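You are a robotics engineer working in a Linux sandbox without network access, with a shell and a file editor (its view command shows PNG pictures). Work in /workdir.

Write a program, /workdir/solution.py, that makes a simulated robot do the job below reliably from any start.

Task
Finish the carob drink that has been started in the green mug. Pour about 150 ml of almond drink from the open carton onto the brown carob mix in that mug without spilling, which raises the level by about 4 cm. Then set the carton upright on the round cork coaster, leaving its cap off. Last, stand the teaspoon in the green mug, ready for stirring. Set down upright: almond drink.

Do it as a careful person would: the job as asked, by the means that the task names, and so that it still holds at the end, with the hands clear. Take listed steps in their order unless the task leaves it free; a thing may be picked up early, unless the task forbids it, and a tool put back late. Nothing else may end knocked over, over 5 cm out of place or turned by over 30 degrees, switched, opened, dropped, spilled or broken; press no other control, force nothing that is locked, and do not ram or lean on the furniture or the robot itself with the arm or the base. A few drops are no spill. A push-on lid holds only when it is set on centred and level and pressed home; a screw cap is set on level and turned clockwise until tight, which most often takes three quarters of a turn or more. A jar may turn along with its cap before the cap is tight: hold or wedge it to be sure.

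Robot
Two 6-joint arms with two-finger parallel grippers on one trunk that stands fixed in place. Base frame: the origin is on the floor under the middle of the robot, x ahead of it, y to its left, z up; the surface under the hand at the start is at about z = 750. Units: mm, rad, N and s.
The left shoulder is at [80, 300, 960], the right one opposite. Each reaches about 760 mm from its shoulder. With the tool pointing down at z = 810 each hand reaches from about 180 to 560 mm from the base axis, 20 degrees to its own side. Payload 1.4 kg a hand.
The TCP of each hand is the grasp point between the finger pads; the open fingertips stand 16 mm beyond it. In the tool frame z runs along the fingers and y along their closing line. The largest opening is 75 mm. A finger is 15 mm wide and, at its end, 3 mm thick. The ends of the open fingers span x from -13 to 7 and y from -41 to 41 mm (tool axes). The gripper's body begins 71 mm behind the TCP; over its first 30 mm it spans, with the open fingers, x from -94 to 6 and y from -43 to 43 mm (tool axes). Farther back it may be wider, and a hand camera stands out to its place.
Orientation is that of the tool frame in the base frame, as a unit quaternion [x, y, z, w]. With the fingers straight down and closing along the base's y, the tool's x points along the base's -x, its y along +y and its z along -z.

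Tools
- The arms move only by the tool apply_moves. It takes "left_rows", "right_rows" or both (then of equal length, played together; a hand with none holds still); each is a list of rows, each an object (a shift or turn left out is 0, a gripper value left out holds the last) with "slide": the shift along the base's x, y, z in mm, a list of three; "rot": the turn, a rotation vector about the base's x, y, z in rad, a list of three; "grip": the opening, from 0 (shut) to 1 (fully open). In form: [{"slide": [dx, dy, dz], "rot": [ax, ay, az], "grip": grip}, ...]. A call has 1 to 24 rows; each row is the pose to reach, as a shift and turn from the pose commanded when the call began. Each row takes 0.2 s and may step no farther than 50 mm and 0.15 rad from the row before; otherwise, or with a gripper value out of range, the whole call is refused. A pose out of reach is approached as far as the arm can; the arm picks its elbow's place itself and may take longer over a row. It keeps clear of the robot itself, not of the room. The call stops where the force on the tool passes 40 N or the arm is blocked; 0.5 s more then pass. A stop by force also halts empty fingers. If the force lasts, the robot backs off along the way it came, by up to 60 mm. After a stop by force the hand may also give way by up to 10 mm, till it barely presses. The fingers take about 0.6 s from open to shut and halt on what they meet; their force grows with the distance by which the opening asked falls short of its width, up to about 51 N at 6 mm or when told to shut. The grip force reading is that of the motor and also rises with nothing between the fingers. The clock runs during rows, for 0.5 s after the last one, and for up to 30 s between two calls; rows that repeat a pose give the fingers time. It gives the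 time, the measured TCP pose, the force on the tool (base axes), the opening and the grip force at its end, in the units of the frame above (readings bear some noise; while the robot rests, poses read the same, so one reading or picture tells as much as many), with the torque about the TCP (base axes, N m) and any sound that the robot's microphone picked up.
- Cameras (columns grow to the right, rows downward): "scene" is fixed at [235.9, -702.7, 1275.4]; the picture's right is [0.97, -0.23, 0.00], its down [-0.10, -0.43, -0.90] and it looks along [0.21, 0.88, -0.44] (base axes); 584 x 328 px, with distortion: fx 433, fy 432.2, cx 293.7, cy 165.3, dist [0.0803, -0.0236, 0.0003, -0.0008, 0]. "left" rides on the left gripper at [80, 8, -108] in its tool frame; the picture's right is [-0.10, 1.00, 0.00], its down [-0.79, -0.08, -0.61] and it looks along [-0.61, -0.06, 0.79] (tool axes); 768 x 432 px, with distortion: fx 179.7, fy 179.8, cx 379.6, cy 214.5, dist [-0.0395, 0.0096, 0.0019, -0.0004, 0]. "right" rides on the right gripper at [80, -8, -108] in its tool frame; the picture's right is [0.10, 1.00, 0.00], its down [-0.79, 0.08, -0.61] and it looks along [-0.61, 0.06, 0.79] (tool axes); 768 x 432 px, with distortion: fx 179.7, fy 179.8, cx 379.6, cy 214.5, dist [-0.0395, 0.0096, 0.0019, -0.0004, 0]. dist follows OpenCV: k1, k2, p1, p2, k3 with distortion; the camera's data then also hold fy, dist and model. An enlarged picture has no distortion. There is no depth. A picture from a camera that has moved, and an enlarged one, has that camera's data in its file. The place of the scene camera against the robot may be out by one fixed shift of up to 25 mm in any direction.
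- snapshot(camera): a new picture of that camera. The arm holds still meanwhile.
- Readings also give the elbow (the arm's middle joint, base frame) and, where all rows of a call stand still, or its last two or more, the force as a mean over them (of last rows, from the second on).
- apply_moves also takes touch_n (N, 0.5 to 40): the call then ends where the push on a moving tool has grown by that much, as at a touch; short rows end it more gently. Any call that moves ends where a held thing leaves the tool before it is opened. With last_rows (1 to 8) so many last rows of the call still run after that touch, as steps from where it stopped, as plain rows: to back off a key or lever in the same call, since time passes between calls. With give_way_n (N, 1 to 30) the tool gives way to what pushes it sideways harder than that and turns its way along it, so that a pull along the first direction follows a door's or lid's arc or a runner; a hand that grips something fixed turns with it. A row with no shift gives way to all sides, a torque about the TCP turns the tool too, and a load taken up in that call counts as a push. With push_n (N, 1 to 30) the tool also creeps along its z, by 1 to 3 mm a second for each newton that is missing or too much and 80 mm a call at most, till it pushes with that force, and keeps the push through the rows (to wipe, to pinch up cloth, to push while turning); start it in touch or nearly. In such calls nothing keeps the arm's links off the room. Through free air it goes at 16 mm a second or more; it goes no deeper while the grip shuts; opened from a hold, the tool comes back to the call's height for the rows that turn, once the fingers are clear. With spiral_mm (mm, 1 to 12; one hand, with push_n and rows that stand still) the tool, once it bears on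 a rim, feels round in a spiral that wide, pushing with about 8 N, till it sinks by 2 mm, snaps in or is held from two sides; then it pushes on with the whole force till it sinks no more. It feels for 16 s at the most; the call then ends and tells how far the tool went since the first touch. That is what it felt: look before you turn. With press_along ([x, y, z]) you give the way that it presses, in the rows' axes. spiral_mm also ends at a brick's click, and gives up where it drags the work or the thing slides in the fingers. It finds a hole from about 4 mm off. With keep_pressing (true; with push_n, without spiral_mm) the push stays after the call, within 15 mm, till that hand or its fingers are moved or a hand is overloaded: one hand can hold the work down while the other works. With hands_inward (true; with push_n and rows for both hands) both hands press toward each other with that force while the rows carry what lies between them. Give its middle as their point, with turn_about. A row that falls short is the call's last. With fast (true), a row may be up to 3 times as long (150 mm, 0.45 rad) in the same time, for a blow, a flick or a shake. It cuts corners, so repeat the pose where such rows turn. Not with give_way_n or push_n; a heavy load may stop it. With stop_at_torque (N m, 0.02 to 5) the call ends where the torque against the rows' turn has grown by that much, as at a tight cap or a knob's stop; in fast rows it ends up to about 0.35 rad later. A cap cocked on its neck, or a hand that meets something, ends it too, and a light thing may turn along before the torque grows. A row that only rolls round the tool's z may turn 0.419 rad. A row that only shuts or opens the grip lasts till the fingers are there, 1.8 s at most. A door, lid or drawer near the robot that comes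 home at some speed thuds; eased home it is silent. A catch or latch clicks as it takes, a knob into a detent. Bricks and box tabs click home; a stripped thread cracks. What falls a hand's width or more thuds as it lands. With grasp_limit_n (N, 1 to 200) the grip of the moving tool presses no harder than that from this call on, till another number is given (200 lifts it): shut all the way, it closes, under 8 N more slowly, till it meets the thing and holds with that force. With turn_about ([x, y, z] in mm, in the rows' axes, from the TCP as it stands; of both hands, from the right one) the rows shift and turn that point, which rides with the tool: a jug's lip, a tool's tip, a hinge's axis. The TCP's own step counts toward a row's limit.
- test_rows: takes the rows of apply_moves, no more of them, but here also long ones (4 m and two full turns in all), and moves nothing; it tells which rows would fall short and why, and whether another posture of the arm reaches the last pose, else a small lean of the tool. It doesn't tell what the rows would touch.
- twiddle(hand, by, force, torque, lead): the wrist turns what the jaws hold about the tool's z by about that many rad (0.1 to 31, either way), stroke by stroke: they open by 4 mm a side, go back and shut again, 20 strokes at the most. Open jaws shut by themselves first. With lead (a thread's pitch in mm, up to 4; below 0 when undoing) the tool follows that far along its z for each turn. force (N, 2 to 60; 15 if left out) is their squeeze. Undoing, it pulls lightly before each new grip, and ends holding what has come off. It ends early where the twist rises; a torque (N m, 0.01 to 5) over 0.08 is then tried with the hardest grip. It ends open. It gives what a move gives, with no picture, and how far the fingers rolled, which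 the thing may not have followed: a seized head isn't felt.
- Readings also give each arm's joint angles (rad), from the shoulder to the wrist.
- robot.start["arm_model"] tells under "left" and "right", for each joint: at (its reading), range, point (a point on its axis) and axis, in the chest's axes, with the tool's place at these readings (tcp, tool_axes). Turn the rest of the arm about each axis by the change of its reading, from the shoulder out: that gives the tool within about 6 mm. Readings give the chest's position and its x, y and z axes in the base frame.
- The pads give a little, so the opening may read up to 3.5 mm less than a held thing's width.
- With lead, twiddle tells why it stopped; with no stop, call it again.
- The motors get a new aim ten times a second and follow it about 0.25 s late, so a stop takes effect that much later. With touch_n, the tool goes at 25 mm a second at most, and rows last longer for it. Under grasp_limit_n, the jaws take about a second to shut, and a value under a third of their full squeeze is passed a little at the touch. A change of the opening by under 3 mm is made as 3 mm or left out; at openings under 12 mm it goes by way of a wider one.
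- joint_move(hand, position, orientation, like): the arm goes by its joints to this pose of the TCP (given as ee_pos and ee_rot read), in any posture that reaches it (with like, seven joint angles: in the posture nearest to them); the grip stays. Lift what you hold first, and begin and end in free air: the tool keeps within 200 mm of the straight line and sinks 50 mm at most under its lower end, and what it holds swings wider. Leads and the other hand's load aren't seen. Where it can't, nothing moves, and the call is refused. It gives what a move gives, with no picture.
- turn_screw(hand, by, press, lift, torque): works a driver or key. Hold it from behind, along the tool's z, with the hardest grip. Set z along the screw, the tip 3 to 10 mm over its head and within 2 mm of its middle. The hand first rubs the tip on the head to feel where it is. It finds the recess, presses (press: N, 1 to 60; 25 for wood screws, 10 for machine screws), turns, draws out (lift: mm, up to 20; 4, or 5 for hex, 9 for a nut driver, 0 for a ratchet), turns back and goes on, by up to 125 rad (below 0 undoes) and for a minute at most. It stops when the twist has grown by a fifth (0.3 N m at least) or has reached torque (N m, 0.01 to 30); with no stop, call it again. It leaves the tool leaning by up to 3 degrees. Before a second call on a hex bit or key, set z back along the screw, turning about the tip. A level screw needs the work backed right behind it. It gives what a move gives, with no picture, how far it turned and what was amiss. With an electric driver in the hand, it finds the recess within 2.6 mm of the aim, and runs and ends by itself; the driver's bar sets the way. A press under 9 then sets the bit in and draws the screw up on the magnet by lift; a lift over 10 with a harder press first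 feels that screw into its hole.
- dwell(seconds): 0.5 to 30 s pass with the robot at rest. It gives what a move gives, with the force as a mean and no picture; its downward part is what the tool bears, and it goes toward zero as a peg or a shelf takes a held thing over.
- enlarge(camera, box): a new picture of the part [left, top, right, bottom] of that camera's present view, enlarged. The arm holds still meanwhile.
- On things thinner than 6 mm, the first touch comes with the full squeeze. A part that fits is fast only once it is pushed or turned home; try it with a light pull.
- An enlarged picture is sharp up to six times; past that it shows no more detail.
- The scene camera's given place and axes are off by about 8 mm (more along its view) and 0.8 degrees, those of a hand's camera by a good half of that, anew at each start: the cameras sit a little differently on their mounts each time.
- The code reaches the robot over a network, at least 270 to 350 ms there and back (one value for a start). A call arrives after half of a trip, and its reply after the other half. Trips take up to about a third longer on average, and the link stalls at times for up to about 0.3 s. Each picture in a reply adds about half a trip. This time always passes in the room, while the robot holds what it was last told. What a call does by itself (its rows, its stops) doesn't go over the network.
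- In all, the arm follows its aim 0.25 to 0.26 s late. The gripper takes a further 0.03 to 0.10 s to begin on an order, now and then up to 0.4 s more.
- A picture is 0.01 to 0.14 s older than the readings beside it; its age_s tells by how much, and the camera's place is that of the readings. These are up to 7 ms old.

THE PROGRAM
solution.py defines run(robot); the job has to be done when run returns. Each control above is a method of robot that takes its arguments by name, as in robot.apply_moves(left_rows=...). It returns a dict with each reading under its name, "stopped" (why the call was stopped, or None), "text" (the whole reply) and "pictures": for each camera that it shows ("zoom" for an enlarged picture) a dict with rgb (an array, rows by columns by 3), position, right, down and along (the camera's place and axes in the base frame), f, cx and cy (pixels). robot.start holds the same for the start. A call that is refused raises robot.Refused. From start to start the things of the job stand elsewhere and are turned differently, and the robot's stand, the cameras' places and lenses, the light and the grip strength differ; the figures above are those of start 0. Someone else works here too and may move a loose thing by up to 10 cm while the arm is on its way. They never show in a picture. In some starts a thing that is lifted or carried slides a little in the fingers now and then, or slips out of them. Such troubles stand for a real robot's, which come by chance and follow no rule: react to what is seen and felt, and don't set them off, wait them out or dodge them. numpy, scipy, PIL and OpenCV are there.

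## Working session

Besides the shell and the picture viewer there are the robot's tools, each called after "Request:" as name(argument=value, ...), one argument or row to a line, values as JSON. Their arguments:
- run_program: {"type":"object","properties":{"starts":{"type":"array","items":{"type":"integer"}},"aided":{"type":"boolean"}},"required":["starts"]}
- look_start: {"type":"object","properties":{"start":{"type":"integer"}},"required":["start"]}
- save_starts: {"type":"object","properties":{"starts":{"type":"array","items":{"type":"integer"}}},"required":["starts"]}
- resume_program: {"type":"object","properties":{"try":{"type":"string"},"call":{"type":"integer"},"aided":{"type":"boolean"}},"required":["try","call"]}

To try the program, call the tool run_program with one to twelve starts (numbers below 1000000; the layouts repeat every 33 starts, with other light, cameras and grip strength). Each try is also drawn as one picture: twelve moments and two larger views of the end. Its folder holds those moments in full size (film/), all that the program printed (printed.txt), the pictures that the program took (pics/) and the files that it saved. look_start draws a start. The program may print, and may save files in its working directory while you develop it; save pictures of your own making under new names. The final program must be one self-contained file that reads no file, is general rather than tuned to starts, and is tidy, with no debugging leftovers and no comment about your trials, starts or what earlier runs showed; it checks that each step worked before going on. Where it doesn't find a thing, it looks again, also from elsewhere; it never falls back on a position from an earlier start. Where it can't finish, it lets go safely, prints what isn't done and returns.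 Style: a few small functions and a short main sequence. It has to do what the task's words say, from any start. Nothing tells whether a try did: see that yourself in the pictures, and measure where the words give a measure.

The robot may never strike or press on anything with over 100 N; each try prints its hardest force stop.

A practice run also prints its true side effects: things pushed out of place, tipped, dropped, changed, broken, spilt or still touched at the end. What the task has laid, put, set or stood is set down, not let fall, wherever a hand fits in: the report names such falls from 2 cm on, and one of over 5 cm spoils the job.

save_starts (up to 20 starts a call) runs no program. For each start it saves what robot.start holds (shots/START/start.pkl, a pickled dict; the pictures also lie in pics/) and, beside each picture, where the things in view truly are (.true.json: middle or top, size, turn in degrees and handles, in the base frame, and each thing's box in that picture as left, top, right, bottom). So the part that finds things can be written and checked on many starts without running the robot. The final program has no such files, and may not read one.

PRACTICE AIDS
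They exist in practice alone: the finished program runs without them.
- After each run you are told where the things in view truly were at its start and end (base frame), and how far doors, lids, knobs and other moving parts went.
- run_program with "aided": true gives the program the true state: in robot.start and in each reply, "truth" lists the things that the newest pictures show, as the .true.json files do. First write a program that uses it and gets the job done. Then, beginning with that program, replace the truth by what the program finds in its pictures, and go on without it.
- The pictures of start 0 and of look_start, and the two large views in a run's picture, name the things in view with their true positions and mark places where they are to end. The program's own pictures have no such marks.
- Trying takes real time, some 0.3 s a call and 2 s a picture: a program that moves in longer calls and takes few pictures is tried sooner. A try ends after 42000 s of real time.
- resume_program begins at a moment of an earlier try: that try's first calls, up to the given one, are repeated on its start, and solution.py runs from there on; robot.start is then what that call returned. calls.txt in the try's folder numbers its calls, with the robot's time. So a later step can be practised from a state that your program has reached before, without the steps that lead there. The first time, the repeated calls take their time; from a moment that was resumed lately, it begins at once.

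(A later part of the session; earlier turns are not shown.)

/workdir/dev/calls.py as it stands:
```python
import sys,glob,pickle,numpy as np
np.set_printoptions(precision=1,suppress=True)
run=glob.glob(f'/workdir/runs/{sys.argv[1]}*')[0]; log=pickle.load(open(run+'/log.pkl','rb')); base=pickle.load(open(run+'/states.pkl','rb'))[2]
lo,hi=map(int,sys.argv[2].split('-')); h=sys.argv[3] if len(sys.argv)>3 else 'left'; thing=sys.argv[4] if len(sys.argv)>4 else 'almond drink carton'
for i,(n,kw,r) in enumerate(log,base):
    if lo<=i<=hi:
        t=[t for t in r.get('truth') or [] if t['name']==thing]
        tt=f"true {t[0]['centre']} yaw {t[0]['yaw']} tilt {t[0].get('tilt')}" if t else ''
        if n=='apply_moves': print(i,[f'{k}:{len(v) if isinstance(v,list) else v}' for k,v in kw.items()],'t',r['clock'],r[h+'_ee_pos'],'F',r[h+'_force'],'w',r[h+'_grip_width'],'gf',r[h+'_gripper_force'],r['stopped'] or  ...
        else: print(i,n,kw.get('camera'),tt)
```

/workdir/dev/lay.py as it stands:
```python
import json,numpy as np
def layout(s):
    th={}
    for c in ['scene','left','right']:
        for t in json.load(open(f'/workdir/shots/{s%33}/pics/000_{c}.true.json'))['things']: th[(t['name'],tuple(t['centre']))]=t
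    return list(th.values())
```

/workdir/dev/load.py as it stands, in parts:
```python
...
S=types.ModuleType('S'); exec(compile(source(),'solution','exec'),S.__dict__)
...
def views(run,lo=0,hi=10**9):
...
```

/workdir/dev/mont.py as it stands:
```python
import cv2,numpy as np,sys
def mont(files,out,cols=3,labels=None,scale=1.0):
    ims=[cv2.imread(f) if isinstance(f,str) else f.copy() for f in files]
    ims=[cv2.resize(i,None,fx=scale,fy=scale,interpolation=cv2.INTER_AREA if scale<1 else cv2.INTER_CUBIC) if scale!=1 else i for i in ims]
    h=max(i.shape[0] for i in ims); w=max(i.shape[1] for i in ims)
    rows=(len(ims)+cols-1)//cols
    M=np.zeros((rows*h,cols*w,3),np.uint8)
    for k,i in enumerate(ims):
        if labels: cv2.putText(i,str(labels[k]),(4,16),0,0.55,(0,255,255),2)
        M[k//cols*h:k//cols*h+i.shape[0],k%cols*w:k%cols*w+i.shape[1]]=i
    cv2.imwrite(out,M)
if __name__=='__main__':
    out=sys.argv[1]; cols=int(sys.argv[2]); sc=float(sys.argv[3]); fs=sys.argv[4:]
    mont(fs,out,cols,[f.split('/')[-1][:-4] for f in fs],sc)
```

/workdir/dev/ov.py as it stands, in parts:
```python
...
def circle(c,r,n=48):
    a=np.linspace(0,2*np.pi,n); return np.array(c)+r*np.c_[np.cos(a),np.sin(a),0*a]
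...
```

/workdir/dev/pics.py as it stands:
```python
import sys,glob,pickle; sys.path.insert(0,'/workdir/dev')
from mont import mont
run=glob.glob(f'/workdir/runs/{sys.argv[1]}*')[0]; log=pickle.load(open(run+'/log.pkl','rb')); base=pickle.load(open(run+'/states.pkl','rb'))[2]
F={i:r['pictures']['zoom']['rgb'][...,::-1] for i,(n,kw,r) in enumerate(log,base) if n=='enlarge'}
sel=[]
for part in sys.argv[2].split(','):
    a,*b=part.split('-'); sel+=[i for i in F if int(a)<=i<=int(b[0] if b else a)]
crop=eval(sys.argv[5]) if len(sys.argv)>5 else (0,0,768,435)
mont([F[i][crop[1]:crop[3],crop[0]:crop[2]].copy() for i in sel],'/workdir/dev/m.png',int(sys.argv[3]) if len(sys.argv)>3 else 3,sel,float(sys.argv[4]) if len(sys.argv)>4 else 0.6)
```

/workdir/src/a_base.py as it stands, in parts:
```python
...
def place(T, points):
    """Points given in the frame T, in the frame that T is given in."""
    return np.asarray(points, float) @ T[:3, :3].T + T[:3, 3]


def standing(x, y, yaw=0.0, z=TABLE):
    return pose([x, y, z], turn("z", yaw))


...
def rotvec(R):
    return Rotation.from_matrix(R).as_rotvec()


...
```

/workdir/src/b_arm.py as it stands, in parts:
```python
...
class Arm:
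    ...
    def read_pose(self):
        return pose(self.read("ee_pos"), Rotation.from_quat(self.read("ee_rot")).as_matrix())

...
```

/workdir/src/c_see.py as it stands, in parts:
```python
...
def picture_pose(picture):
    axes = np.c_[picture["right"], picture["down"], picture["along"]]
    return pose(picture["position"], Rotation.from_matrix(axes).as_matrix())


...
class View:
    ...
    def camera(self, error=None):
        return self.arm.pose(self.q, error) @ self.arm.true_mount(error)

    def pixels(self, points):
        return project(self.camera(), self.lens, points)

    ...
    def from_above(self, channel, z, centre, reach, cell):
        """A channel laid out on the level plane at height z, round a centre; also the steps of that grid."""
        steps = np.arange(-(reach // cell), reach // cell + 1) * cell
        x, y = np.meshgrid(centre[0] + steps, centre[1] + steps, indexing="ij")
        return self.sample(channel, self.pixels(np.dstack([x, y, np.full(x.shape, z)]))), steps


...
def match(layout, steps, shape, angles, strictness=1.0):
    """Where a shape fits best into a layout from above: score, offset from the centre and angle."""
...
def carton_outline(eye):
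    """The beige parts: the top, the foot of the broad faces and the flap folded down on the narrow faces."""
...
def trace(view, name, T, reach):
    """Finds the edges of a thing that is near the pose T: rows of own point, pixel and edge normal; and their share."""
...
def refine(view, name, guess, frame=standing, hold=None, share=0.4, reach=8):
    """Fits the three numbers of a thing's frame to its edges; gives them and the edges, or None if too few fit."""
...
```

```bash
cd /workdir/runs; cut -c1-210 027_start4/trace.txt | grep -v matching_pixels | head -170
```

```text
[0] > survey t=0.0
[28] survey [('mug', 'err [-0.  2.]'), ('coaster', 'err [-0.  2.]'), ('carton', 'err [6. 1.] -0deg'), True, True]
[28] > pour_drink t=52.6
[28] > take_carton t=52.6
[31] sight left carton [488. 290.] err [ 5. -0.] -0deg
[39] grasp_carton True pitch 18 hold-grip [ 1. -0. -1.] w 58.3
[43] slid_hold [ 0.  0. -0.] -0.2deg
[43] check_carton tilt 0.9 load 9.8 w 58.3 | true-est own [-1. -0. -3.] tilt 1
[44] drink_level 21.8 t=87.5 err [-1.  1.] tilt 0.9 load 9.8 w 58.3 | true-est own [-1. -0. -3.] tilt 1
[44] read_level True 21.8 goal 61.8
[45] carry off [-3. -0. -4.] tilt 1.0 load 10.4 w 58.3 | true-est own [-0.  0. -4.] tilt 1
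[46] slid_hold [0. 0. 0.] -0.2deg
[46] check_carton tilt 1.1 load 10.4 w 58.3 | true-est own [-0.  0. -4.] tilt 1
[49] slid_hold [0. 0. 0.] -0.2deg
[49] check_carton tilt 46.4 load 10.5 w 58.3 | true-est own [ 2. -7. -0.] tilt 46
[51] stream_width 0.0
[51] drink_level 23.9 t=102.8 err [0. 1.] tilt 50.3 load 10.3 w 58.3 | true-est own [ 2. -6.  0.] tilt 50
[53] stream_width 0.0
[53] drink_level 23.6 t=104.6 err [-0.  1.] tilt 55.0 load 10.1 w 58.3 | true-est own [ 3. -6.  1.] tilt 55
[55] stream_width 0.0
[55] drink_level 23.5 t=106.5 err [0. 1.] tilt 59.5 load 10.5 w 58.3 | true-est own [ 3. -7.  1.] tilt 59
[57] stream_width 0.0
[57] drink_level 26.9 t=108.3 err [0. 1.] tilt 64.2 load 10.2 w 58.3 | true-est own [ 2. -7.  1.] tilt 64
[59] stream_width 0.0
[59] drink_level 25.2 t=110.1 err [0. 1.] tilt 68.5 load 10.3 w 58.3 | true-est own [ 3. -7.  2.] tilt 68
[61] stream_width 0.0
[61] drink_level 26.0 t=112.2 err [0. 1.] tilt 73.1 load 10.7 w 58.3 | true-est own [ 3. -7.  3.] tilt 73
[63] stream_width 0.0
[63] drink_level 28.8 t=114.0 err [0. 1.] tilt 77.7 load 10.5 w 58.6 | true-est own [ 3. -7.  3.] tilt 78
[65] stream_width 4.25
[65] drink_level None t=115.9 err [0. 1.] tilt 81.9 load 10.1 w 58.6 | true-est own [ 3. -6.  3.] tilt 82
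[66] stream_width 3.75
[66] drink_level None t=115.9 err [0. 1.] tilt 81.9 load 10.1 w 58.6 | true-est own [ 3. -6.  3.] tilt 82
[67] stream_width 3.75
[67] drink_level None t=115.9 err [0. 1.] tilt 81.9 load 10.1 w 58.6 | true-est own [ 3. -6.  3.] tilt 82
[68] stream_width 3.5
[68] drink_level None t=115.9 err [0. 1.] tilt 81.9 load 10.1 w 58.6 | true-est own [ 3. -6.  3.] tilt 82
[71] drink_level 40.3 t=124.2 err [0. 1.] tilt 1.9 load 9.4 w 58.3 | true-est own [  2.  -1. -10.] tilt 3
[71] read_level True 40.3 goal 61.8
[73] slid_hold [0. 0. 6.] 1.7deg
[73] check_carton tilt 3.8 load 9.4 w 58.3 | true-est own [ 1. -1. -5.] tilt 3
[74] drink_level 39.5 t=124.2 err [-1. -1.] tilt 3.8 load 9.4 w 58.3 | true-est own [ 1. -1. -5.] tilt 3
[74] read_level True 39.5 goal 61.8
[75] carry off [1. 0. 4.] tilt 0.6 load 8.8 w 58.3 | true-est own [-0.  1. -4.] tilt 1
[76] slid_hold [0. 0. 6.] 1.7deg
[76] check_carton tilt 0.5 load 8.8 w 58.3 | true-est own [ 0. -0. -4.] tilt 1
[79] slid_hold [0. 0. 6.] 1.7deg
[79] check_carton tilt 46.1 load 8.8 w 58.3 | true-est own [ 2. -6. -1.] tilt 46
[81] stream_width 0.0
[81] drink_level 40.0 t=136.3 err [-1. -1.] tilt 50.5 load 9.2 w 58.3 | true-est own [ 2. -6. -1.] tilt 51
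[83] stream_width 0.0
[83] drink_level 39.7 t=138.1 err [-1. -1.] tilt 55.2 load 9.4 w 58.3 | true-est own [ 3. -6.  0.] tilt 55
[85] stream_width 0.0
[85] drink_level 40.1 t=140.0 err [-1. -2.] tilt 59.4 load 8.9 w 58.3 | true-est own [ 5. -6. -1.] tilt 59
[87] stream_width 0.0
[87] drink_level 40.5 t=141.8 err [-1. -2.] tilt 63.8 load 9.2 w 58.3 | true-est own [ 5. -7. -1.] tilt 63
[89] stream_width 0.0
[89] drink_level 40.4 t=143.7 err [-1. -2.] tilt 68.5 load 8.9 w 58.3 | true-est own [ 4. -7. -0.] tilt 68
[91] stream_width 0.0
[91] drink_level 40.6 t=145.5 err [-1. -2.] tilt 73.1 load 9.2 w 58.3 | true-est own [ 5. -7. -0.] tilt 72
[93] stream_width 0.0
[93] drink_level 40.3 t=147.4 err [-1. -2.] tilt 77.6 load 9.1 w 58.3 | true-est own [ 5. -6.  1.] tilt 77
[95] stream_width 0.0
[95] drink_level 42.0 t=149.2 err [-1. -2.] tilt 82.3 load 9.3 w 58.3 | true-est own [ 5. -7.  2.] tilt 82
[97] stream_width 4.0
[97] drink_level 51.4 t=151.1 err [-1. -2.] tilt 87.0 load 9.0 w 58.3 | true-est own [ 5. -6.  2.] tilt 86
[98] stream_width 3.25
[98] drink_level 58.4 t=151.1 err [-1. -2.] tilt 87.0 load 9.0 w 58.3 | true-est own [ 5. -6.  2.] tilt 86
[101] drink_level 62.7 t=158.2 err [-1. -2.] tilt 1.9 load 7.8 w 58.3 | true-est own [ 3. -2. -9.] tilt 5
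[101] read_level True 62.7 goal 61.8
[101] > set_carton_on_coaster t=
[103] sight right coaster [448. 130.] err [-2. -1.]
[105] slid_hold [ 0.  0. 12.] 5.6deg
[105] check_carton tilt 5.8 load 7.8 w 58.3 | true-est own [ 1. -2. -4.] tilt 5
[106] carry off [-1.  1. -3.] tilt 0.7 load 8.3 w 58.3 | true-est own [-0. -2. -7.] tilt 2
[107] slid_hold [ 0.  0. 15.] 4.8deg
[107] check_carton raised the carton has slid in the fingers
[107] set_carton_on_coaster raised the carton has slid in the fingers
[107] > let_go t=
[108] carry off [-2. -2. -0.] tilt 0.3 load 8.4 w 58.3 | true-est own [-0. -0. -3.] tilt 1
[112] set_down [485. 291.] aim [485. 290.]
[116] > set_carton_on_coaster t=185.8
[116] > take_carton t=185.8
[119] sight left carton [489. 292.] err [4. 0.] -0deg
[127] grasp_carton True pitch 18 hold-grip [-0. -0. -1.] w 58.3
[131] sight right coaster [449. 131.] err [-1. -0.]
[133] slid_hold [ 0.  0. 62.] -3.7deg
[133] check_carton raised the carton has slid in the fingers
[133] set_carton_on_coaster raised the carton has slid in the fingers
[133] > let_go t=
[136] set_down [502. 300.] aim [505. 302.]
[140] > set_carton_on_coaster t=227.5
[140] > take_carton t=227.5
[143] sight left carton [500. 298.] err [5. 0.] -1deg
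[151] grasp_carton True pitch 18 hold-grip [-1. -0. -1.] w 58.3
[155] sight right coaster [448. 130.] err [-2. -1.]
[157] slid_hold [0. 0. 5.] -0.2deg
[157] check_carton tilt 0.1 load 8.2 w 58.3 | true-est own [-3.  0. -2.] tilt 0
[159] carry off [1. 1. 2.] tilt 0.3 load 7.6 w 58.3 | true-est own [-1. -0. -4.] tilt 1
[160] slid_hold [0. 0. 5.] -0.2deg
[160] check_carton tilt 0.4 load 7.6 w 58.3 | true-est own [-1. -0. -4.] tilt 1
[161] coaster_shows True 0.53
[165] set_down [448. 130.] aim [448. 130.]
[169] sight left carton [456. 131.] err [ 7. -2.] 1deg
[169] coaster_shows True 0.47
[169] > stand_spoon t=
[170] > take_spoon t=279.9
[172] spoon score 0.38
[172] sight right spoon NONE
[174] spoon score 0.41
[174] sight right spoon NONE
[175] !! right hand out of reach, approached as far as the arm can row 9 (row 9: the arm would meet the robot's body; short by 3.0 mm and 0.0 rad)
[176] spoon score 0.74
[176] sight right spoon [ 250. -224.] err [0. 1.] -2deg
[177] !! right hand out of reach, approached as far as the arm can row 1 (row 1: the arm would meet the robot's body; short by 25.0 mm and 0.122 rad)
[178] spoon score 0.73
[178] sight right spoon [ 252. -224.] err [2. 1.] -2deg
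[181] spoon score 0.93
[181] sight right spoon [ 246. -223.] err [-4.  2.] -2deg
[187] touch_down off [ 1.  1. -3.]
[189] grasp_spoon True z [ 34.  -0. -94.] w 7.2
[190] !! stopped stopped in row 3 (right hand): the held thing left the tool; the commanded pose is now the measured one
[190] take_spoon raised the right hand lost what it held
[190] stand_spoon raised the right hand lost what it held
[190] > let_go t=307.5
[194] > stand_spoon t=313.7
[195] > take_spoon t=314.8
[197] spoon score 0.88
[197] sight right spoon [ 258. -226.] err [-4.  2.] -4deg
[198] !! right hand out of reach, approached as far as the arm can row 1 (row 1: the arm would meet the robot's body; short by 7.0 mm and 0.087 rad)
[199] spoon score 0.84
[199] sight right spoon [ 256. -226.] err [-4.  2.] -4deg
[202] spoon score 0.94
[202] sight right spoon [ 257. -226.] err [-4.  2.] -4deg
[208] touch_down off [-2. -1. -3.]
[210] grasp_spoon True z [ 34.  -0. -94.] w 7.0
[213] sight left mug [411.   6.] err [ 2. -0.]
[218] newcomer 173 [-4. -3. 51.] expect [-3. -4. 42.] tilt 81.6 load 0.0 w 7.0 | true-est own [-5. -2.  5.] tilt 83
[224] newcomer 162 [29. 26. -1.]
```

```bash
cd /workdir/dev; python3 pics.py 027_start59 "134,166,251-263" 3 0.6; grep -h "left the tool\|grasp_spoon" ../runs/02[0-7]*/trace.txt ../runs/01[5-9]*/trace.txt -H | cut -c9-150
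```

```text
027_start4/trace.txt:[189] grasp_spoon True z [ 34.  -0. -94.] w 7.2
027_start4/trace.txt:[190] !! stopped stopped in row 3 (right hand): the held thing left the tool; the commanded pose is now the measured one
027_start4/trace.txt:[210] grasp_spoon True z [ 34.  -0. -94.] w 7.0
027_start59/trace.txt:[183] grasp_spoon False z [   0.    0. -100.] w 0.0
027_start59/trace.txt:[199] grasp_spoon True z [   0.    0. -100.] w 5.9
027_start59/trace.txt:[225] grasp_spoon True z [ 34.  -0. -94.] w 7.2
027_start59/trace.txt:[226] !! stopped stopped in row 3 (right hand): the held thing left the tool; the commanded pose is now the measured one
027_start59/trace.txt:[248] grasp_spoon True z [ 34.  -0. -94.] w 7.2
027_start67/trace.txt:[227] grasp_spoon True z [   0.    0. -100.] w 6.0
027_start67/trace.txt:[255] grasp_spoon False z [ 34.  -0. -94.] w 0.0
027_start67/trace.txt:[273] grasp_spoon True z [ 26.   0. -97.] w 5.7
027_start67/trace.txt:[301] grasp_spoon True z [ 34.  -0. -94.] w 6.9
027_start67/trace.txt:[306] !! stopped stopped in row 7 (right hand): the held thing left the tool; the commanded pose is now the measured one
027_start67/trace.txt:[327] grasp_spoon True z [ 50.   0. -87.] w 7.2
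027_start67/trace.txt:[348] grasp_spoon True z [ 34.  -0. -94.] w 8.1
016_start11/trace.txt:[151] grasp_spoon True z [-26.   0. -97.] w 6.7
016_start11/trace.txt:[174] grasp_spoon True z [ 34.  -0. -94.] w 7.2
016_start46/trace.txt:[137] grasp_spoon True z [-26.   0. -97.] w 6.6
016_start46/trace.txt:[161] grasp_spoon True z [ 34.  -0. -94.] w 7.3
016_start50/trace.txt:[42] !! stopped stopped in row 5 (left hand): the held thing left the tool; the commanded pose is now the measured one
016_start50/trace.txt:[42] carry raised the left arm was stopped: stopped in row 5 (left hand): the held thing left the tool; the commanded po
016_start50/trace.txt:[42] pour_drink raised the left arm was stopped: stopped in row 5 (left hand): the held thing left the tool; the command
016_start53/trace.txt:[104] grasp_spoon True z [  -0.    0. -100.] w 6.8
016_start53/trace.txt:[125] grasp_spoon True z [ 34.  -0. -94.] w 7.6
016_start59/trace.txt:[177] grasp_spoon False z [-50. -32. -80.] w 0.0
016_start62/trace.txt:[315] grasp_spoon True z [ 50.   0. -87.] w 6.2
016_start62/trace.txt:[338] grasp_spoon True z [ 34.  -0. -94.] w 7.3
```

View /workdir/dev/m.png

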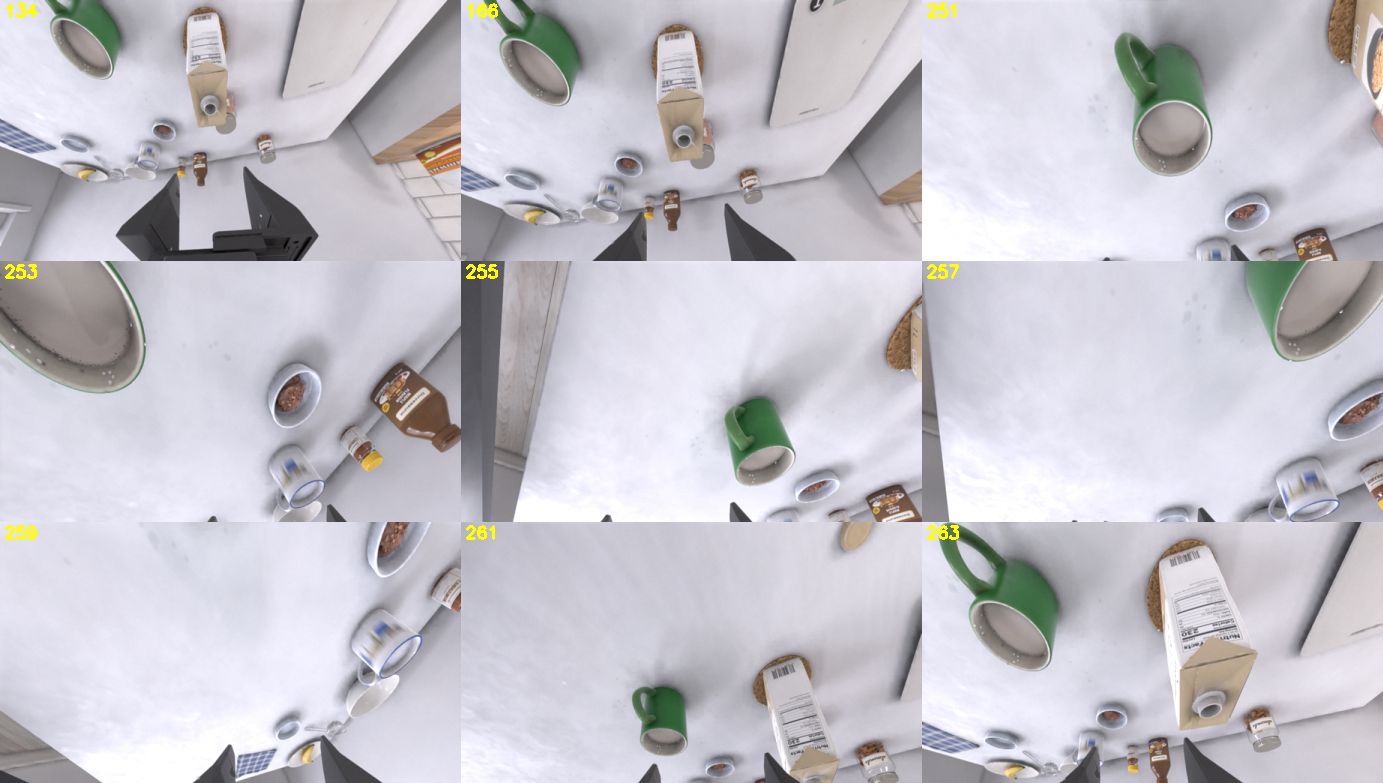

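```bash
cd /workdir/dev; cat > t.py <<'E'
from load import *
np.set_printoptions(precision=2,suppress=True,linewidth=200)
V,P=views('027_start59',130,265)
for i in (251,255,261,263):
    v=V[i]; c=v.p.spots['mug']; ch,top,shape,angles,_=S.THINGS['mug']
    sc,off,ang=S.match(*v.from_above(ch,top,c,180,3),shape,angles)
    g=np.r_[c[:2]+off,0]
    print(i,'score',sc,g,v.p.true['mug'],'eye',v.camera()[:3,3])
    for w in (8,5,4): print('  ',S.trace(v,'mug',S.standing(*g),w)[1], S.trace(v,'mug',S.standing(*v.p.true['mug']),w)[1])
    r=S.refine(v,'mug',g); print('  ',r and r[0])
for i in (134,166):
    v=V[i]; c=v.p.spots['carton']; ch,top,shape,angles,_=S.THINGS['carton']
    for dz in (0,6):
        sc,off,ang=S.match(*v.from_above(ch,top+dz,c,180,3),shape,angles)
        g=np.r_[c[:2]+off,ang]
        r=S.refine(v,'carton',g,lambda *s:S.standing(*s,750+dz))
        print(i,dz,'score',sc,g,v.p.true['carton'],'eye',v.camera()[:3,3],r and (r[0],len(r[1])))
        r=S.refine(v,'carton',c,lambda *s:S.standing(*s,750+dz)); print('   from expected',r and (r[0],len(r[1])))
E
python3 t.py
```

```text
251 score 0.65420014 [402.93  78.68   0.  ] [468.43  16.39   0.  ] eye [ 341.65  107.58 1069.1 ]
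   0.0 0.8333333333333334
   0.0 0.7962962962962963
   0.0 0.7777777777777778
   None
255 score 0.8505097 [381.93  -5.32   0.  ] [468.43  16.39   0.  ] eye [ 209.42  130.82 1063.82]
   0.019230769230769232 1.0
   0.019230769230769232 0.9259259259259259
   0.019230769230769232 0.9259259259259259
   None
261 score 0.8416167 [444.93 102.68   0.  ] [468.43  16.39   0.  ] eye [ 252.68  214.95 1068.28]
   0.0 0.9074074074074074
   0.0 0.8888888888888888
   0.0 0.8888888888888888
   None
263 score 0.81492907 [465.93  18.68   0.  ] [468.43  16.39   0.  ] eye [ 398.57  198.84 1069.19]
   0.7407407407407407 0.7407407407407407
   0.7037037037037037 0.42592592592592593
   0.6851851851851852 0.2962962962962963
   [466.51  19.89   0.  ]
134 0 score 0.67575663 [580.52 210.34   3.01] [545.   218.     2.98] eye [ 403.09  244.07 1174.36] (array([583.82, 207.59,   2.96]), 24)
   from expected None
134 6 score 0.72008955 [574.52 213.34   3.01] [545.   218.     2.98] eye [ 403.09  244.07 1174.36] (array([568.2 , 212.64,   2.95]), 35)
   from expected None
166 0 score 0.7909194 [557.7  217.26   3.01] [545. 218.   3.] eye [ 398.05  246.36 1167.81] (array([555.51, 216.52,   2.98]), 52)
   from expected None
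166 6 score 0.81417155 [551.7  217.26   3.01] [545. 218.   3.] eye [ 398.05  246.36 1167.81] (array([552.64, 217.08,   2.98]), 52)
   from expected (array([552.64, 217.08,  -0.17]), 52)
```

```bash
cd /workdir/dev; cat ov.py | head -30; cat > t.py <<'E'
from load import *
import cv2
V,P=views('027_start59',130,170)
out=[]
for i in (134,166):
    v=V[i]; im=v.lens['rgb'][...,::-1].copy(); b=np.uint8(255*v.channels['beige'])
    T=S.standing(*v.p.true['carton'],756)
    edges=S.carton_outline(S.place(np.linalg.inv(T),v.camera()[:3,3])); pts=np.vstack([e[0] for e in edges]); px=v.pixels(S.place(T,pts))
    im=np.hstack([im[:300,220:470],cv2.cvtColor(b,cv2.COLOR_GRAY2BGR)[:300,220:470]]); im=cv2.resize(im,None,fx=2.5,fy=2.5)
    for p in px: cv2.circle(im,(int((p[0]-220+.5)*2.5),int((p[1]+.5)*2.5)),2,(0,0,255),-1);cv2.circle(im,(int((p[0]+30+.5)*2.5),int((p[1]+.5)*2.5)),2,(0,0,255),-1)
    out.append(im)
cv2.imwrite('m.png',cv2.resize(np.vstack(out),None,fx=.8,fy=.8))
E
python3 t.py
```

```text
import sys; sys.path.insert(0,'dev')
from kin import *
import cv2
from mont import mont
def circle(c,r,n=48):
    a=np.linspace(0,2*np.pi,n); return np.array(c)+r*np.c_[np.cos(a),np.sin(a),0*a]
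def things(truth):
    d={t['name']:t for t in truth}; out={}
    if 'mug' in d:
        t=d['mug']; a=np.radians(t['yaw']); out['mug']=np.array([t['centre'][0]-18.5*np.cos(a),t['centre'][1]-18.5*np.sin(a),845])
    if 'coaster' in d: out['coaster']=np.array(d['coaster']['centre'][:2]+[756.])
    if 'almond drink carton' in d:
        t=d['almond drink carton']; out['carton']=np.array(t['centre'][:2]+[np.radians(t['yaw'])])
    if 'teaspoon' in d:
        t=d['teaspoon']; out['spoon']=np.array(t['centre'][:2]+[np.radians(t['yaw'])])
    return out
def draw(p,truth,im=None):
    im=p['rgb'][...,::-1].copy() if im is None else im; o=things(truth); L=[]
    if 'mug' in o: L+=[circle(o['mug'],39),circle(o['mug']-[0,0,95],39)]
    if 'coaster' in o: L+=[circle(o['coaster'],50)]
    if 'carton' in o:
        x,y,a=o['carton']; R=rot('z',a)
        for z in (750,941): L.append(np.array([[45,30.5,z],[-45,30.5,z],[-45,-30.5,z],[45,-30.5,z],[45,30.5,z]])@R.T+[x,y,0])
        L.append(circle([x,y,953],11))
    if 'spoon' in o:
        x,y,a=o['spoon']; L.append(np.array([[70,0,757],[-70,0,757]])@rot('z',a).T+[x,y,0])
    for X in L:
        if ((X-p['position'])@p['along']).min()<10: continue
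        cv2.polylines(im,[np.clip(proj(p,X)*16,-1e6,1e6).astype(np.int32)],False,(0,0,255),1,cv2.LINE_AA,4)
    return im
```

View /workdir/dev/m.png

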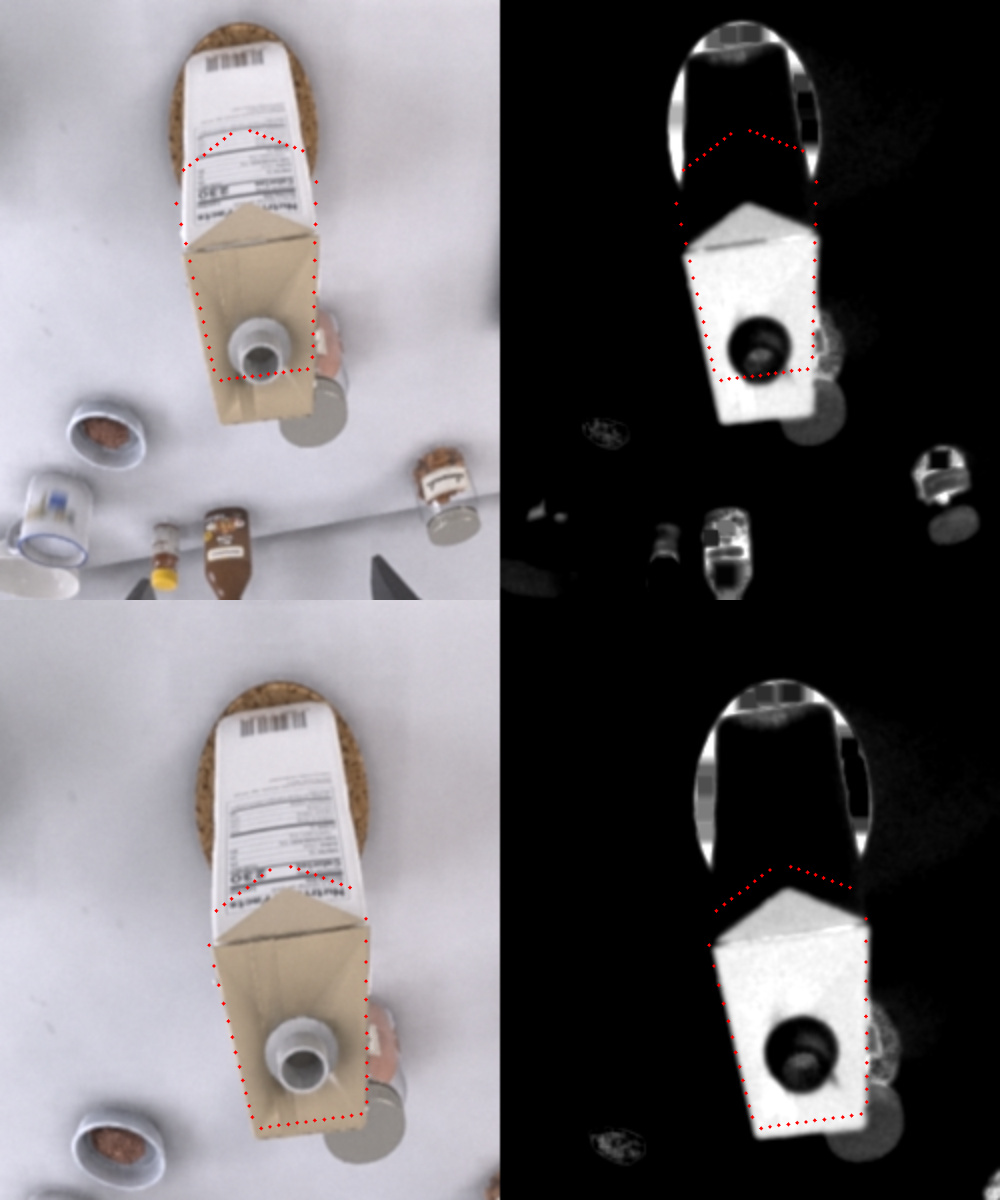

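```bash
cd /workdir/dev; cat > t.py <<'E'
from load import *
np.set_printoptions(precision=2,suppress=True,linewidth=200)
for run in ('027_start59','027_start4','027_start67','027_start57'):
    V,P=views(run,29)
    out=[]
    for i,v in V.items():
        a=v.arm; A=a.read_pose()@a.mount; B=S.picture_pose(v.lens)
        d=np.linalg.norm((A-B)[:3,3]); r=np.degrees(np.linalg.norm(S.rotvec(A[:3,:3].T@B[:3,:3])))
        if d>0.7 or r>0.2: out.append((i,a.name,round(d,1),round(r,1)))
    print(run,len(V),out)
E
python3 t.py; python3 calls.py 027_start59 127-136; python3 calls.py 027_start59 159-167; sed -n 130,137p ../runs/027_start59/calls.txt
```

```text
027_start59 77 [(31, 'left', np.float64(0.5), np.float64(0.4)), (34, 'left', np.float64(1.2), np.float64(0.2)), (39, 'left', np.float64(1.4), np.float64(0.2)), (47, 'left', np.float64(0.6), np.float64(0.2)), (52, 'left', np.float64(0.8), np.float64(0.2)), (56, 'left', np.float64(0.6), np.float64(0.2)), (57, 'right', np.float64(0.3), np.float64(0.2)), (59, 'left', np.float64(0.8), np.float64(0.2)), (60, 'right', np.float64(1.0), np.float64(0.2)), (62, 'left', np.float64(1.3), np.float64(0.2)), (64, 'right', np.float64(0.9), np.float64(0.2)), (66, 'right', np.float64(0.8), np.float64(0.2)), (68, 'right', np.float64(0.7), np.float64(0.1)), (70, 'right', np.float64(0.8), np.float64(0.1)), (78, 'right', np.float64(0.8), np.float64(0.2)), (80, 'right', np.float64(0.8), np.float64(0.2)), (82, 'right', np.float64(0.7), np.float64(0.2)), (83, 'right', np.float64(0.7), np.float64(0.2)), (91, 'left', np.float64(0.6), np.float64(0.2)), (94, 'left', np.float64(1.2), np.float64(0.2)), (96, 'right', np.float64(0.5), np.float64(0.2)), (98, 'right', np.float64(0.4), np.float64(0.2)), (100, 'right', np.float64(0.4), np.float64(0.2)), (102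, 'right', np.float64(0.3), np.float64(0.2)), (104, 'right', np.float64(0.4), np.float64(0.2)), (106, 'right', np.float64(0.5), np.float64(0.2)), (108, 'right', np.float64(0.7), np.float64(0.3)), (121, 'right', np.float64(0.8), np.float64(0.1)), (123, 'left', np.float64(0.5), np.float64(0.2)), (125, 'left', np.float64(0.7), np.float64(0.2)), (134, 'left', np.float64(3.0), np.float64(0.6)), (153, 'right', np.float64(0.9), np.float64(0.1)), (155, 'left', np.float64(0.7), np.float64(0.2)), (166, 'left', np.float64(0.6), np.float64(0.2)), (169, 'right', np.float64(0.9), np.float64(0.1)), (211, 'right', np.float64(0.5), np.float64(0.4)), (217, 'right', np.float64(0.8), np.float64(0.3)), (236, 'right', np.float64(0.7), np.float64(0.1)), (240, 'right', np.float64(1.0), np.float64(0.2)), (253, 'left', np.float64(1.2), np.float64(0.2)), (255, 'left', np.float64(0.7), np.float64(0.2)), (257, 'left', np.float64(1.1), np.float64(0.1)), (259, 'left', np.float64(0.9), np.float64(0.1)), (261, 'left', np.float64(1.0), np.float64(0.2)), (267, 'left', np.float64(0.7), np.float64(0.1)), (269, 'left', np.float64(0.8), np.float64(0.1))]
027_start4 65 [(34, 'left', np.float64(1.2), np.float64(0.1)), (43, 'left', np.float64(0.8), np.float64(0.1)), (44, 'right', np.float64(0.9), np.float64(0.1)), (46, 'left', np.float64(1.1), np.float64(0.2)), (47, 'right', np.float64(1.1), np.float64(0.2)), (51, 'right', np.float64(1.0), np.float64(0.1)), (53, 'right', np.float64(0.9), np.float64(0.1)), (55, 'right', np.float64(0.9), np.float64(0.1)), (57, 'right', np.float64(0.9), np.float64(0.1)), (73, 'left', np.float64(0.8), np.float64(0.1)), (74, 'right', np.float64(0.9), np.float64(0.1)), (76, 'left', np.float64(0.9), np.float64(0.1)), (77, 'right', np.float64(1.0), np.float64(0.0)), (81, 'right', np.float64(1.0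), np.float64(0.0)), (83, 'right', np.float64(1.0), np.float64(0.0)), (85, 'right', np.float64(1.0), np.float64(0.0)), (87, 'right', np.float64(1.2), np.float64(0.2)), (89, 'right', np.float64(1.1), np.float64(0.2)), (91, 'right', np.float64(1.1), np.float64(0.2)), (93, 'right', np.float64(1.2), np.float64(0.2)), (95, 'right', np.float64(1.2), np.float64(0.1)), (97, 'right', np.float64(1.2), np.float64(0.2)), (98, 'right', np.float64(1.2), np.float64(0.2)), (101, 'right', np.float64(1.1), np.float64(0.1)), (103, 'right', np.float64(0.8), np.float64(0.2)), (105, 'left', np.float64(0.9), np.float64(0.1)), (107, 'left', np.float64(0.9), np.float64(0.1)), (122, 'left', np.float64(1.0), np.float64(0.1)), (131, 'right', np.float64(1.0), np.float64(0.1)), (155, 'right', np.float64(1.8), np.float64(0.1)), (157, 'left', np.float64(0.7), np.float64(0.1)), (160, 'left', np.float64(0.8), np.float64(0.2)), (161, 'right', np.float64(0.7), np.float64(0.1)), (166, 'right', np.float64(0.7), np.float64(0.1)), (176, 'right', np.float64(0.9), np.float64(0.0)), (197, 'right', np.float64(0.8), np.float64(0.1))]
027_start67 87 [(34, 'left', np.float64(1.4), np.float64(0.2)), (39, 'left', np.float64(0.7), np.float64(0.2)), (44, 'left', np.float64(1.1), np.float64(0.2)), (48, 'left', np.float64(1.1), np.float64(0.2)), (57, 'left', np.float64(0.9), np.float64(0.2)), (62, 'left', np.float64(0.7), np.float64(0.2)), (66, 'left', np.float64(0.9), np.float64(0.1)), (101, 'left', np.float64(0.4), np.float64(0.2)), (118, 'left', np.float64(0.9), np.float64(0.1)), (121, 'left', np.float64(0.7), np.float64(0.2)), (131, 'right', np.float64(0.7), np.float64(0.2)), (144, 'right', np.float64(0.8), np.float64(0.2)), (146, 'right', np.float64(0.8), np.float64(0.2)), (148, 'right', np.float64(0.8), np.float64(0.2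)), (150, 'right', np.float64(0.9), np.float64(0.2)), (152, 'right', np.float64(1.1), np.float64(0.2)), (153, 'right', np.float64(1.1), np.float64(0.2)), (154, 'right', np.float64(1.1), np.float64(0.2)), (155, 'right', np.float64(1.1), np.float64(0.2)), (156, 'right', np.float64(1.1), np.float64(0.2)), (157, 'right', np.float64(1.1), np.float64(0.2)), (158, 'right', np.float64(1.1), np.float64(0.2)), (161, 'right', np.float64(0.8), np.float64(0.2)), (166, 'left', np.float64(0.5), np.float64(0.2)), (167, 'right', np.float64(0.5), np.float64(0.2)), (171, 'right', np.float64(0.4), np.float64(0.2)), (173, 'right', np.float64(0.5), np.float64(0.2)), (175, 'right', np.float64(0.5), np.float64(0.2)), (177, 'right', np.float64(0.4), np.float64(0.2)), (179, 'right', np.float64(0.4), np.float64(0.2)), (181, 'right', np.float64(0.5), np.float64(0.2)), (183, 'right', np.float64(0.4), np.float64(0.2)), (185, 'right', np.float64(0.3), np.float64(0.2)), (187, 'right', np.float64(0.7), np.float64(0.3)), (188, 'right', np.float64(0.7), np.float64(0.3)), (190, 'right', np.float64(0.8), np.float64(0.3)), (193, 'right', np.float64(0.8), np.float64(0.3)), (205, 'right', np.float64(0.5), np.float64(0.2)), (208, 'left', np.float64(3.7), np.float64(1.1)), (210, 'left', np.float64(1.4), np.float64(0.2)), (215, 'right', np.float64(0.6), np.float64(0.3)), (246, 'right', np.float64(1.3), np.float64(0.3)), (261, 'right', np.float64(0.5), np.float64(0.2)), (286, 'right', np.float64(0.8), np.float64(0.1)), (292, 'right', np.float64(1.0), np.float64(0.3)), (313, 'right', np.float64(0.7), np.float64(0.2)), (318, 'right', np.float64(0.4), np.float64(0.4)), (337, 'right', np.float64(0.7), np.float64(0.3)), (339, 'right', np.float64(0.6), np.float64(0.3)), (343, 'right', np.float64(1.3), np.float64(0.2)),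 (351, 'left', np.float64(0.8), np.float64(0.3)), (355, 'left', np.float64(0.9), np.float64(0.2)), (357, 'left', np.float64(0.8), np.float64(0.2)), (363, 'left', np.float64(1.1), np.float64(0.2))]
027_start57 112 [(31, 'left', np.float64(0.2), np.float64(0.2)), (34, 'left', np.float64(1.4), np.float64(0.1)), (39, 'left', np.float64(1.0), np.float64(0.0)), (44, 'left', np.float64(1.4), np.float64(0.3)), (47, 'left', np.float64(1.1), np.float64(0.1)), (52, 'left', np.float64(0.7), np.float64(0.1)), (56, 'left', np.float64(0.8), np.float64(0.1)), (57, 'right', np.float64(0.9), np.float64(0.1)), (60, 'right', np.float64(1.3), np.float64(0.1)), (62, 'left', np.float64(1.2), np.float64(0.2)), (64, 'right', np.float64(1.1), np.float64(0.0)), (66, 'right', np.float64(1.1), np.float64(0.0)), (68, 'right', np.float64(1.1), np.float64(0.0)), (70, 'right', np.float64(1.1), np.float64(0.0)), (72, 'right', np.float64(1.2), np.float64(0.0)), (74, 'right', np.float64(1.4), np.float64(0.0)), (76, 'right', np.float64(1.3), np.float64(0.0)), (78, 'right', np.float64(1.4), np.float64(0.1)), (79, 'right', np.float64(1.4), np.float64(0.1)), (80, 'right', np.float64(1.4), np.float64(0.1)), (81, 'right', np.float64(1.4), np.float64(0.1)), (82, 'right', np.float64(1.4), np.float64(0.1)), (83, 'right', np.float64(1.4), np.float64(0.1)), (84, 'right', np.float64(1.4), np.float64(0.1)), (87, 'right', np.float64(1.6), np.float64(0.2)), (90, 'right', np.float64(1.1), np.float64(0.1)), (107, 'left', np.float64(0.5), np.float64(0.2)), (111, 'left', np.float64(0.8), np.float64(0.3)), (113, 'left', np.float64(0.8), np.float64(0.1)), (115, 'left', np.float64(0.8), np.float64(0.1)), (117, 'left', np.float64(0.8), np.float64(0.1)), (119, 'left', np.float64(0.7), np.float64(0.1)), (123, 'left', np.float64(1.0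), np.float64(0.2)), (125, 'left', np.float64(0.8), np.float64(0.1)), (127, 'left', np.float64(1.3), np.float64(0.0)), (130, 'left', np.float64(1.1), np.float64(0.2)), (132, 'left', np.float64(2.0), np.float64(0.2)), (134, 'left', np.float64(1.3), np.float64(0.1)), (136, 'left', np.float64(0.9), np.float64(0.2)), (138, 'left', np.float64(1.5), np.float64(0.1)), (140, 'left', np.float64(1.6), np.float64(0.2)), (142, 'left', np.float64(1.1), np.float64(0.1)), (153, 'left', np.float64(0.8), np.float64(0.2)), (155, 'left', np.float64(0.9), np.float64(0.1)), (157, 'left', np.float64(1.0), np.float64(0.2)), (159, 'left', np.float64(0.9), np.float64(0.1)), (163, 'left', np.float64(1.5), np.float64(0.2)), (165, 'left', np.float64(0.7), np.float64(0.2)), (167, 'left', np.float64(0.9), np.float64(0.1)), (169, 'left', np.float64(1.4), np.float64(0.2)), (171, 'left', np.float64(1.0), np.float64(0.1)), (173, 'left', np.float64(1.4), np.float64(0.1)), (175, 'left', np.float64(1.4), np.float64(0.1)), (178, 'left', np.float64(1.4), np.float64(0.3)), (180, 'left', np.float64(1.0), np.float64(0.2)), (182, 'left', np.float64(1.4), np.float64(0.2)), (184, 'left', np.float64(1.4), np.float64(0.2)), (186, 'left', np.float64(0.9), np.float64(0.2)), (188, 'left', np.float64(1.2), np.float64(0.1)), (190, 'left', np.float64(1.2), np.float64(0.1)), (199, 'left', np.float64(1.1), np.float64(0.2)), (203, 'left', np.float64(0.9), np.float64(0.1)), (205, 'left', np.float64(1.2), np.float64(0.3)), (211, 'left', np.float64(1.1), np.float64(0.1)), (213, 'left', np.float64(0.9), np.float64(0.1)), (215, 'left', np.float64(1.2), np.float64(0.1)), (217, 'left', np.float64(1.2), np.float64(0.1)), (219, 'left', np.float64(1.1), np.float64(0.2)), (221, 'left', np.float64(1.3), np.float64(0.2)), (223, 'left', np.float64(1.0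), np.float64(0.0)), (226, 'left', np.float64(1.2), np.float64(0.2)), (228, 'left', np.float64(1.3), np.float64(0.2)), (230, 'left', np.float64(1.4), np.float64(0.3)), (232, 'left', np.float64(2.3), np.float64(0.3)), (234, 'left', np.float64(0.8), np.float64(0.2)), (236, 'left', np.float64(1.1), np.float64(0.1)), (238, 'left', np.float64(1.7), np.float64(0.2)), (247, 'left', np.float64(0.8), np.float64(0.2)), (251, 'left', np.float64(0.6), np.float64(0.3)), (253, 'left', np.float64(2.0), np.float64(0.3)), (259, 'left', np.float64(1.1), np.float64(0.1)), (261, 'left', np.float64(0.8), np.float64(0.1)), (263, 'left', np.float64(0.9), np.float64(0.2)), (265, 'left', np.float64(1.3), np.float64(0.2)), (267, 'left', np.float64(2.4), np.float64(0.5)), (269, 'left', np.float64(1.7), np.float64(0.1)), (271, 'left', np.float64(1.2), np.float64(0.1)), (274, 'left', np.float64(1.2), np.float64(0.2)), (276, 'left', np.float64(0.9), np.float64(0.1)), (280, 'left', np.float64(1.6), np.float64(0.1)), (282, 'left', np.float64(1.7), np.float64(0.3)), (284, 'left', np.float64(1.2), np.float64(0.1)), (286, 'left', np.float64(1.0), np.float64(0.2))]
127 ['left_rows:4'] t 196.3 [529.5, 217.8, 899.1] F [0.4, 0.4, -2.8] w 58.0 gf 24.1  true [543.0, 220.0, 866.0] yaw 172.0 tilt 1
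128 ['left_rows:7'] t 198.5 [530.2, 215.9, 889.1] F [-1.5, 0.4, 1.9] w 58.0 gf 24.5  true [545.0, 218.0, 858.0] yaw 171.0 tilt 0
129 ['left_rows:1'] t 199.7 [530.2, 215.9, 889.1] F [-1.3, 1.0, 1.3] w 75.0 gf 0.1  true [545.0, 218.0, 857.0] yaw 171.0 tilt 0
130 ['left_rows:5'] t 201.5 [526.6, 216.5, 996.6] F [-2.0, 0.5, -3.6] w 75.0 gf 0.0  true [545.0, 218.0, 857.0] yaw 171.0 tilt 0
131 enlarge right true [545.0, 218.0, 857.0] yaw 171.0 tilt 0
132 ['right_rows:14'] t 205.6 [526.7, 216.3, 997.1] F [0.2, 0.5, -2.2] w 75.0 gf 0.0  true [545.0, 218.0, 857.0] yaw 171.0 tilt 0
133 ['left_rows:6'] t 207.7 [516.7, 211.8, 1130.9] F [-6.9, 2.0, -6.2] w 75.0 gf 0.0  true [545.0, 218.0, 857.0] yaw 171.0 tilt 0
134 enlarge left true [545.0, 218.0, 857.0] yaw 171.0 tilt 0
135 ['left_rows:9'] t 210.9 [325.9, 417.1, 1156.9] F [2.8, -0.8, 4.4] w 75.0 gf 0.1  true [545.0, 218.0, 857.0] yaw 171.0 tilt 0
136 ['right_rows:1'] t 212.1 [325.8, 417.2, 1156.8] F [2.9, 1.3, 3.6] w 75.0 gf 0.0  true [545.0, 218.0, 857.0] yaw 171.0 tilt 0
159 ['left_rows:5'] t 242.9 [531.6, 216.6, 899.3] F [-0.3, -0.6, -0.8] w 58.0 gf 24.1  true [545.0, 219.0, 869.0] yaw 172.0 tilt 0
160 ['left_rows:7'] t 245.1 [530.9, 217.2, 885.7] F [-2.2, 0.1, 5.1] w 58.0 gf 23.6  true [545.0, 219.0, 858.0] yaw 172.0 tilt 0
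161 ['left_rows:1'] t 246.3 [530.9, 216.3, 885.8] F [-2.5, 0.3, 3.2] w 75.0 gf 0.1  true [545.0, 218.0, 857.0] yaw 172.0 tilt 0
162 ['left_rows:5'] t 248.1 [526.2, 219.2, 994.3] F [0.6, -1.1, -3.1] w 75.0 gf 0.0  true [545.0, 218.0, 857.0] yaw 172.0 tilt 0
163 enlarge right true [545.0, 218.0, 857.0] yaw 172.0 tilt 0
164 ['right_rows:15'] t 252.4 [526.3, 218.8, 994.7] F [0.1, 0.2, -2.5] w 75.0 gf 0.0  true [545.0, 218.0, 857.0] yaw 172.0 tilt 0
165 ['left_rows:7'] t 254.7 [509.1, 215.6, 1115.2] F [-8.9, 2.8, -7.7] w 75.0 gf 0.1  true [545.0, 218.0, 857.0] yaw 172.0 tilt 0
166 enlarge left true [545.0, 218.0, 857.0] yaw 172.0 tilt 0
167 ['left_rows:8'] t 257.7 [332.9, 414.0, 1169.0] F [4.3, 0.2, 6.3] w 75.0 gf 0.1  true [545.0, 218.0, 857.0] yaw 172.0 tilt 0
130 201.5 s apply_moves
131 201.8 s enlarge
132 205.6 s apply_moves
133 207.7 s apply_moves
134 208.0 s enlarge
135 210.9 s apply_moves
136 212.1 s apply_moves
137 213.1 s apply_moves
```

```bash
cd /workdir/dev; cat > t.py <<'E'
from load import *
import cv2
np.set_printoptions(precision=2,suppress=True,linewidth=200)
V,P=views('027_start59',130,170)
out=[]
for i in (134,141,166):
    v=V[i]; im=v.lens['rgb'][...,::-1].copy()
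    for name,z in (('carton',756),('mug',750),('coaster',750)):
        T=S.standing(*v.p.true[name],z)
        edges=S.THINGS[name][4](S.place(np.linalg.inv(T),v.camera()[:3,3])); pts=np.vstack([e[0] for e in edges]); px=v.pixels(S.place(T,pts))
        for p in px: cv2.circle(im,(int(p[0]+.5),int(p[1]+.5)),1,(0,0,255),-1)
    out.append(im[:432,:600]); print(i,v.q,v.box,v.lens['f'],v.lens.get('age_s'),im.shape, {k:v for k,v in v.p.r.items() if k not in('pictures','truth')})
    rows=P[i-1].kw['left_rows']; print(np.array([r['slide']+r['rot'] for r in rows]))
cv2.imwrite('m.png',np.hstack(out))
E
python3 t.py | cut -c1-400
```

```text
134 [-0.2   0.62  0.43  1.45 -0.07 -0.12] None 209.6 0.023 (435, 768, 3) {'stopped': None, 'text': '1.17 times; it has an f, cx and cy of its own', '1.17 times; it has an f, cx and cy of its own': ''}
[[ 24.79  -6.09  18.08   0.02   0.11  -0.  ]
 [ 38.25  -9.99  38.29   0.04   0.23  -0.  ]
 [ 40.15 -11.62  59.31   0.05   0.34  -0.  ]
 [ 30.61 -10.93  79.8    0.07   0.46  -0.  ]
 [ 10.07  -7.96  98.42   0.09   0.57   0.  ]
 [-20.67  -2.82 113.91   0.11   0.68   0.  ]]
141 [-0.21  0.46  0.81  1.17 -0.07 -0.12] None 248.2 0.04 (435, 768, 3) {'stopped': None, 'text': '1.38 times; it has an f, cx and cy of its own', '1.38 times; it has an f, cx and cy of its own': ''}
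[[  27.31  -10.98   -1.92    0.     -0.01   -0.05]
 [  54.22  -25.25   -4.74    0.01   -0.03   -0.11]
 [  80.33  -42.8    -8.47    0.01   -0.04   -0.16]
 [ 105.28  -63.6   -13.1     0.01   -0.05   -0.21]
 [ 128.68  -87.55  -18.62    0.01   -0.07   -0.27]
 [ 150.15 -114.49  -25.01    0.01   -0.08   -0.32]
 [ 169.35 -144.27  -32.27    0.     -0.1    -0.37]
 [ 185.94 -176.64  -40.38   -0.     -0.11   -0.42]
 [ 199.6  -211.35  -49.31   -0.01   -0.12   -0.48]]
166 [-0.2   0.61  0.5   1.46 -0.06 -0.12] None 256.0 0.016 (435, 768, 3) {'stopped': None, 'text': '1.42 times; it has an f, cx and cy of its own', '1.42 times; it has an f, cx and cy of its own': ''}
[[ 24.85  -5.98  14.66   0.02   0.1   -0.  ]
 [ 40.55 -10.27  31.56   0.03   0.21  -0.  ]
 [ 46.84 -12.78  49.76   0.05   0.31  -0.  ]
 [ 43.7  -13.45  68.3    0.06   0.42  -0.  ]
 [ 31.32 -12.26  86.18   0.08   0.52  -0.  ]
 [ 10.13  -9.26 102.45   0.1    0.62  -0.  ]
 [-19.23  -4.5  116.19   0.12   0.73   0.  ]]
```

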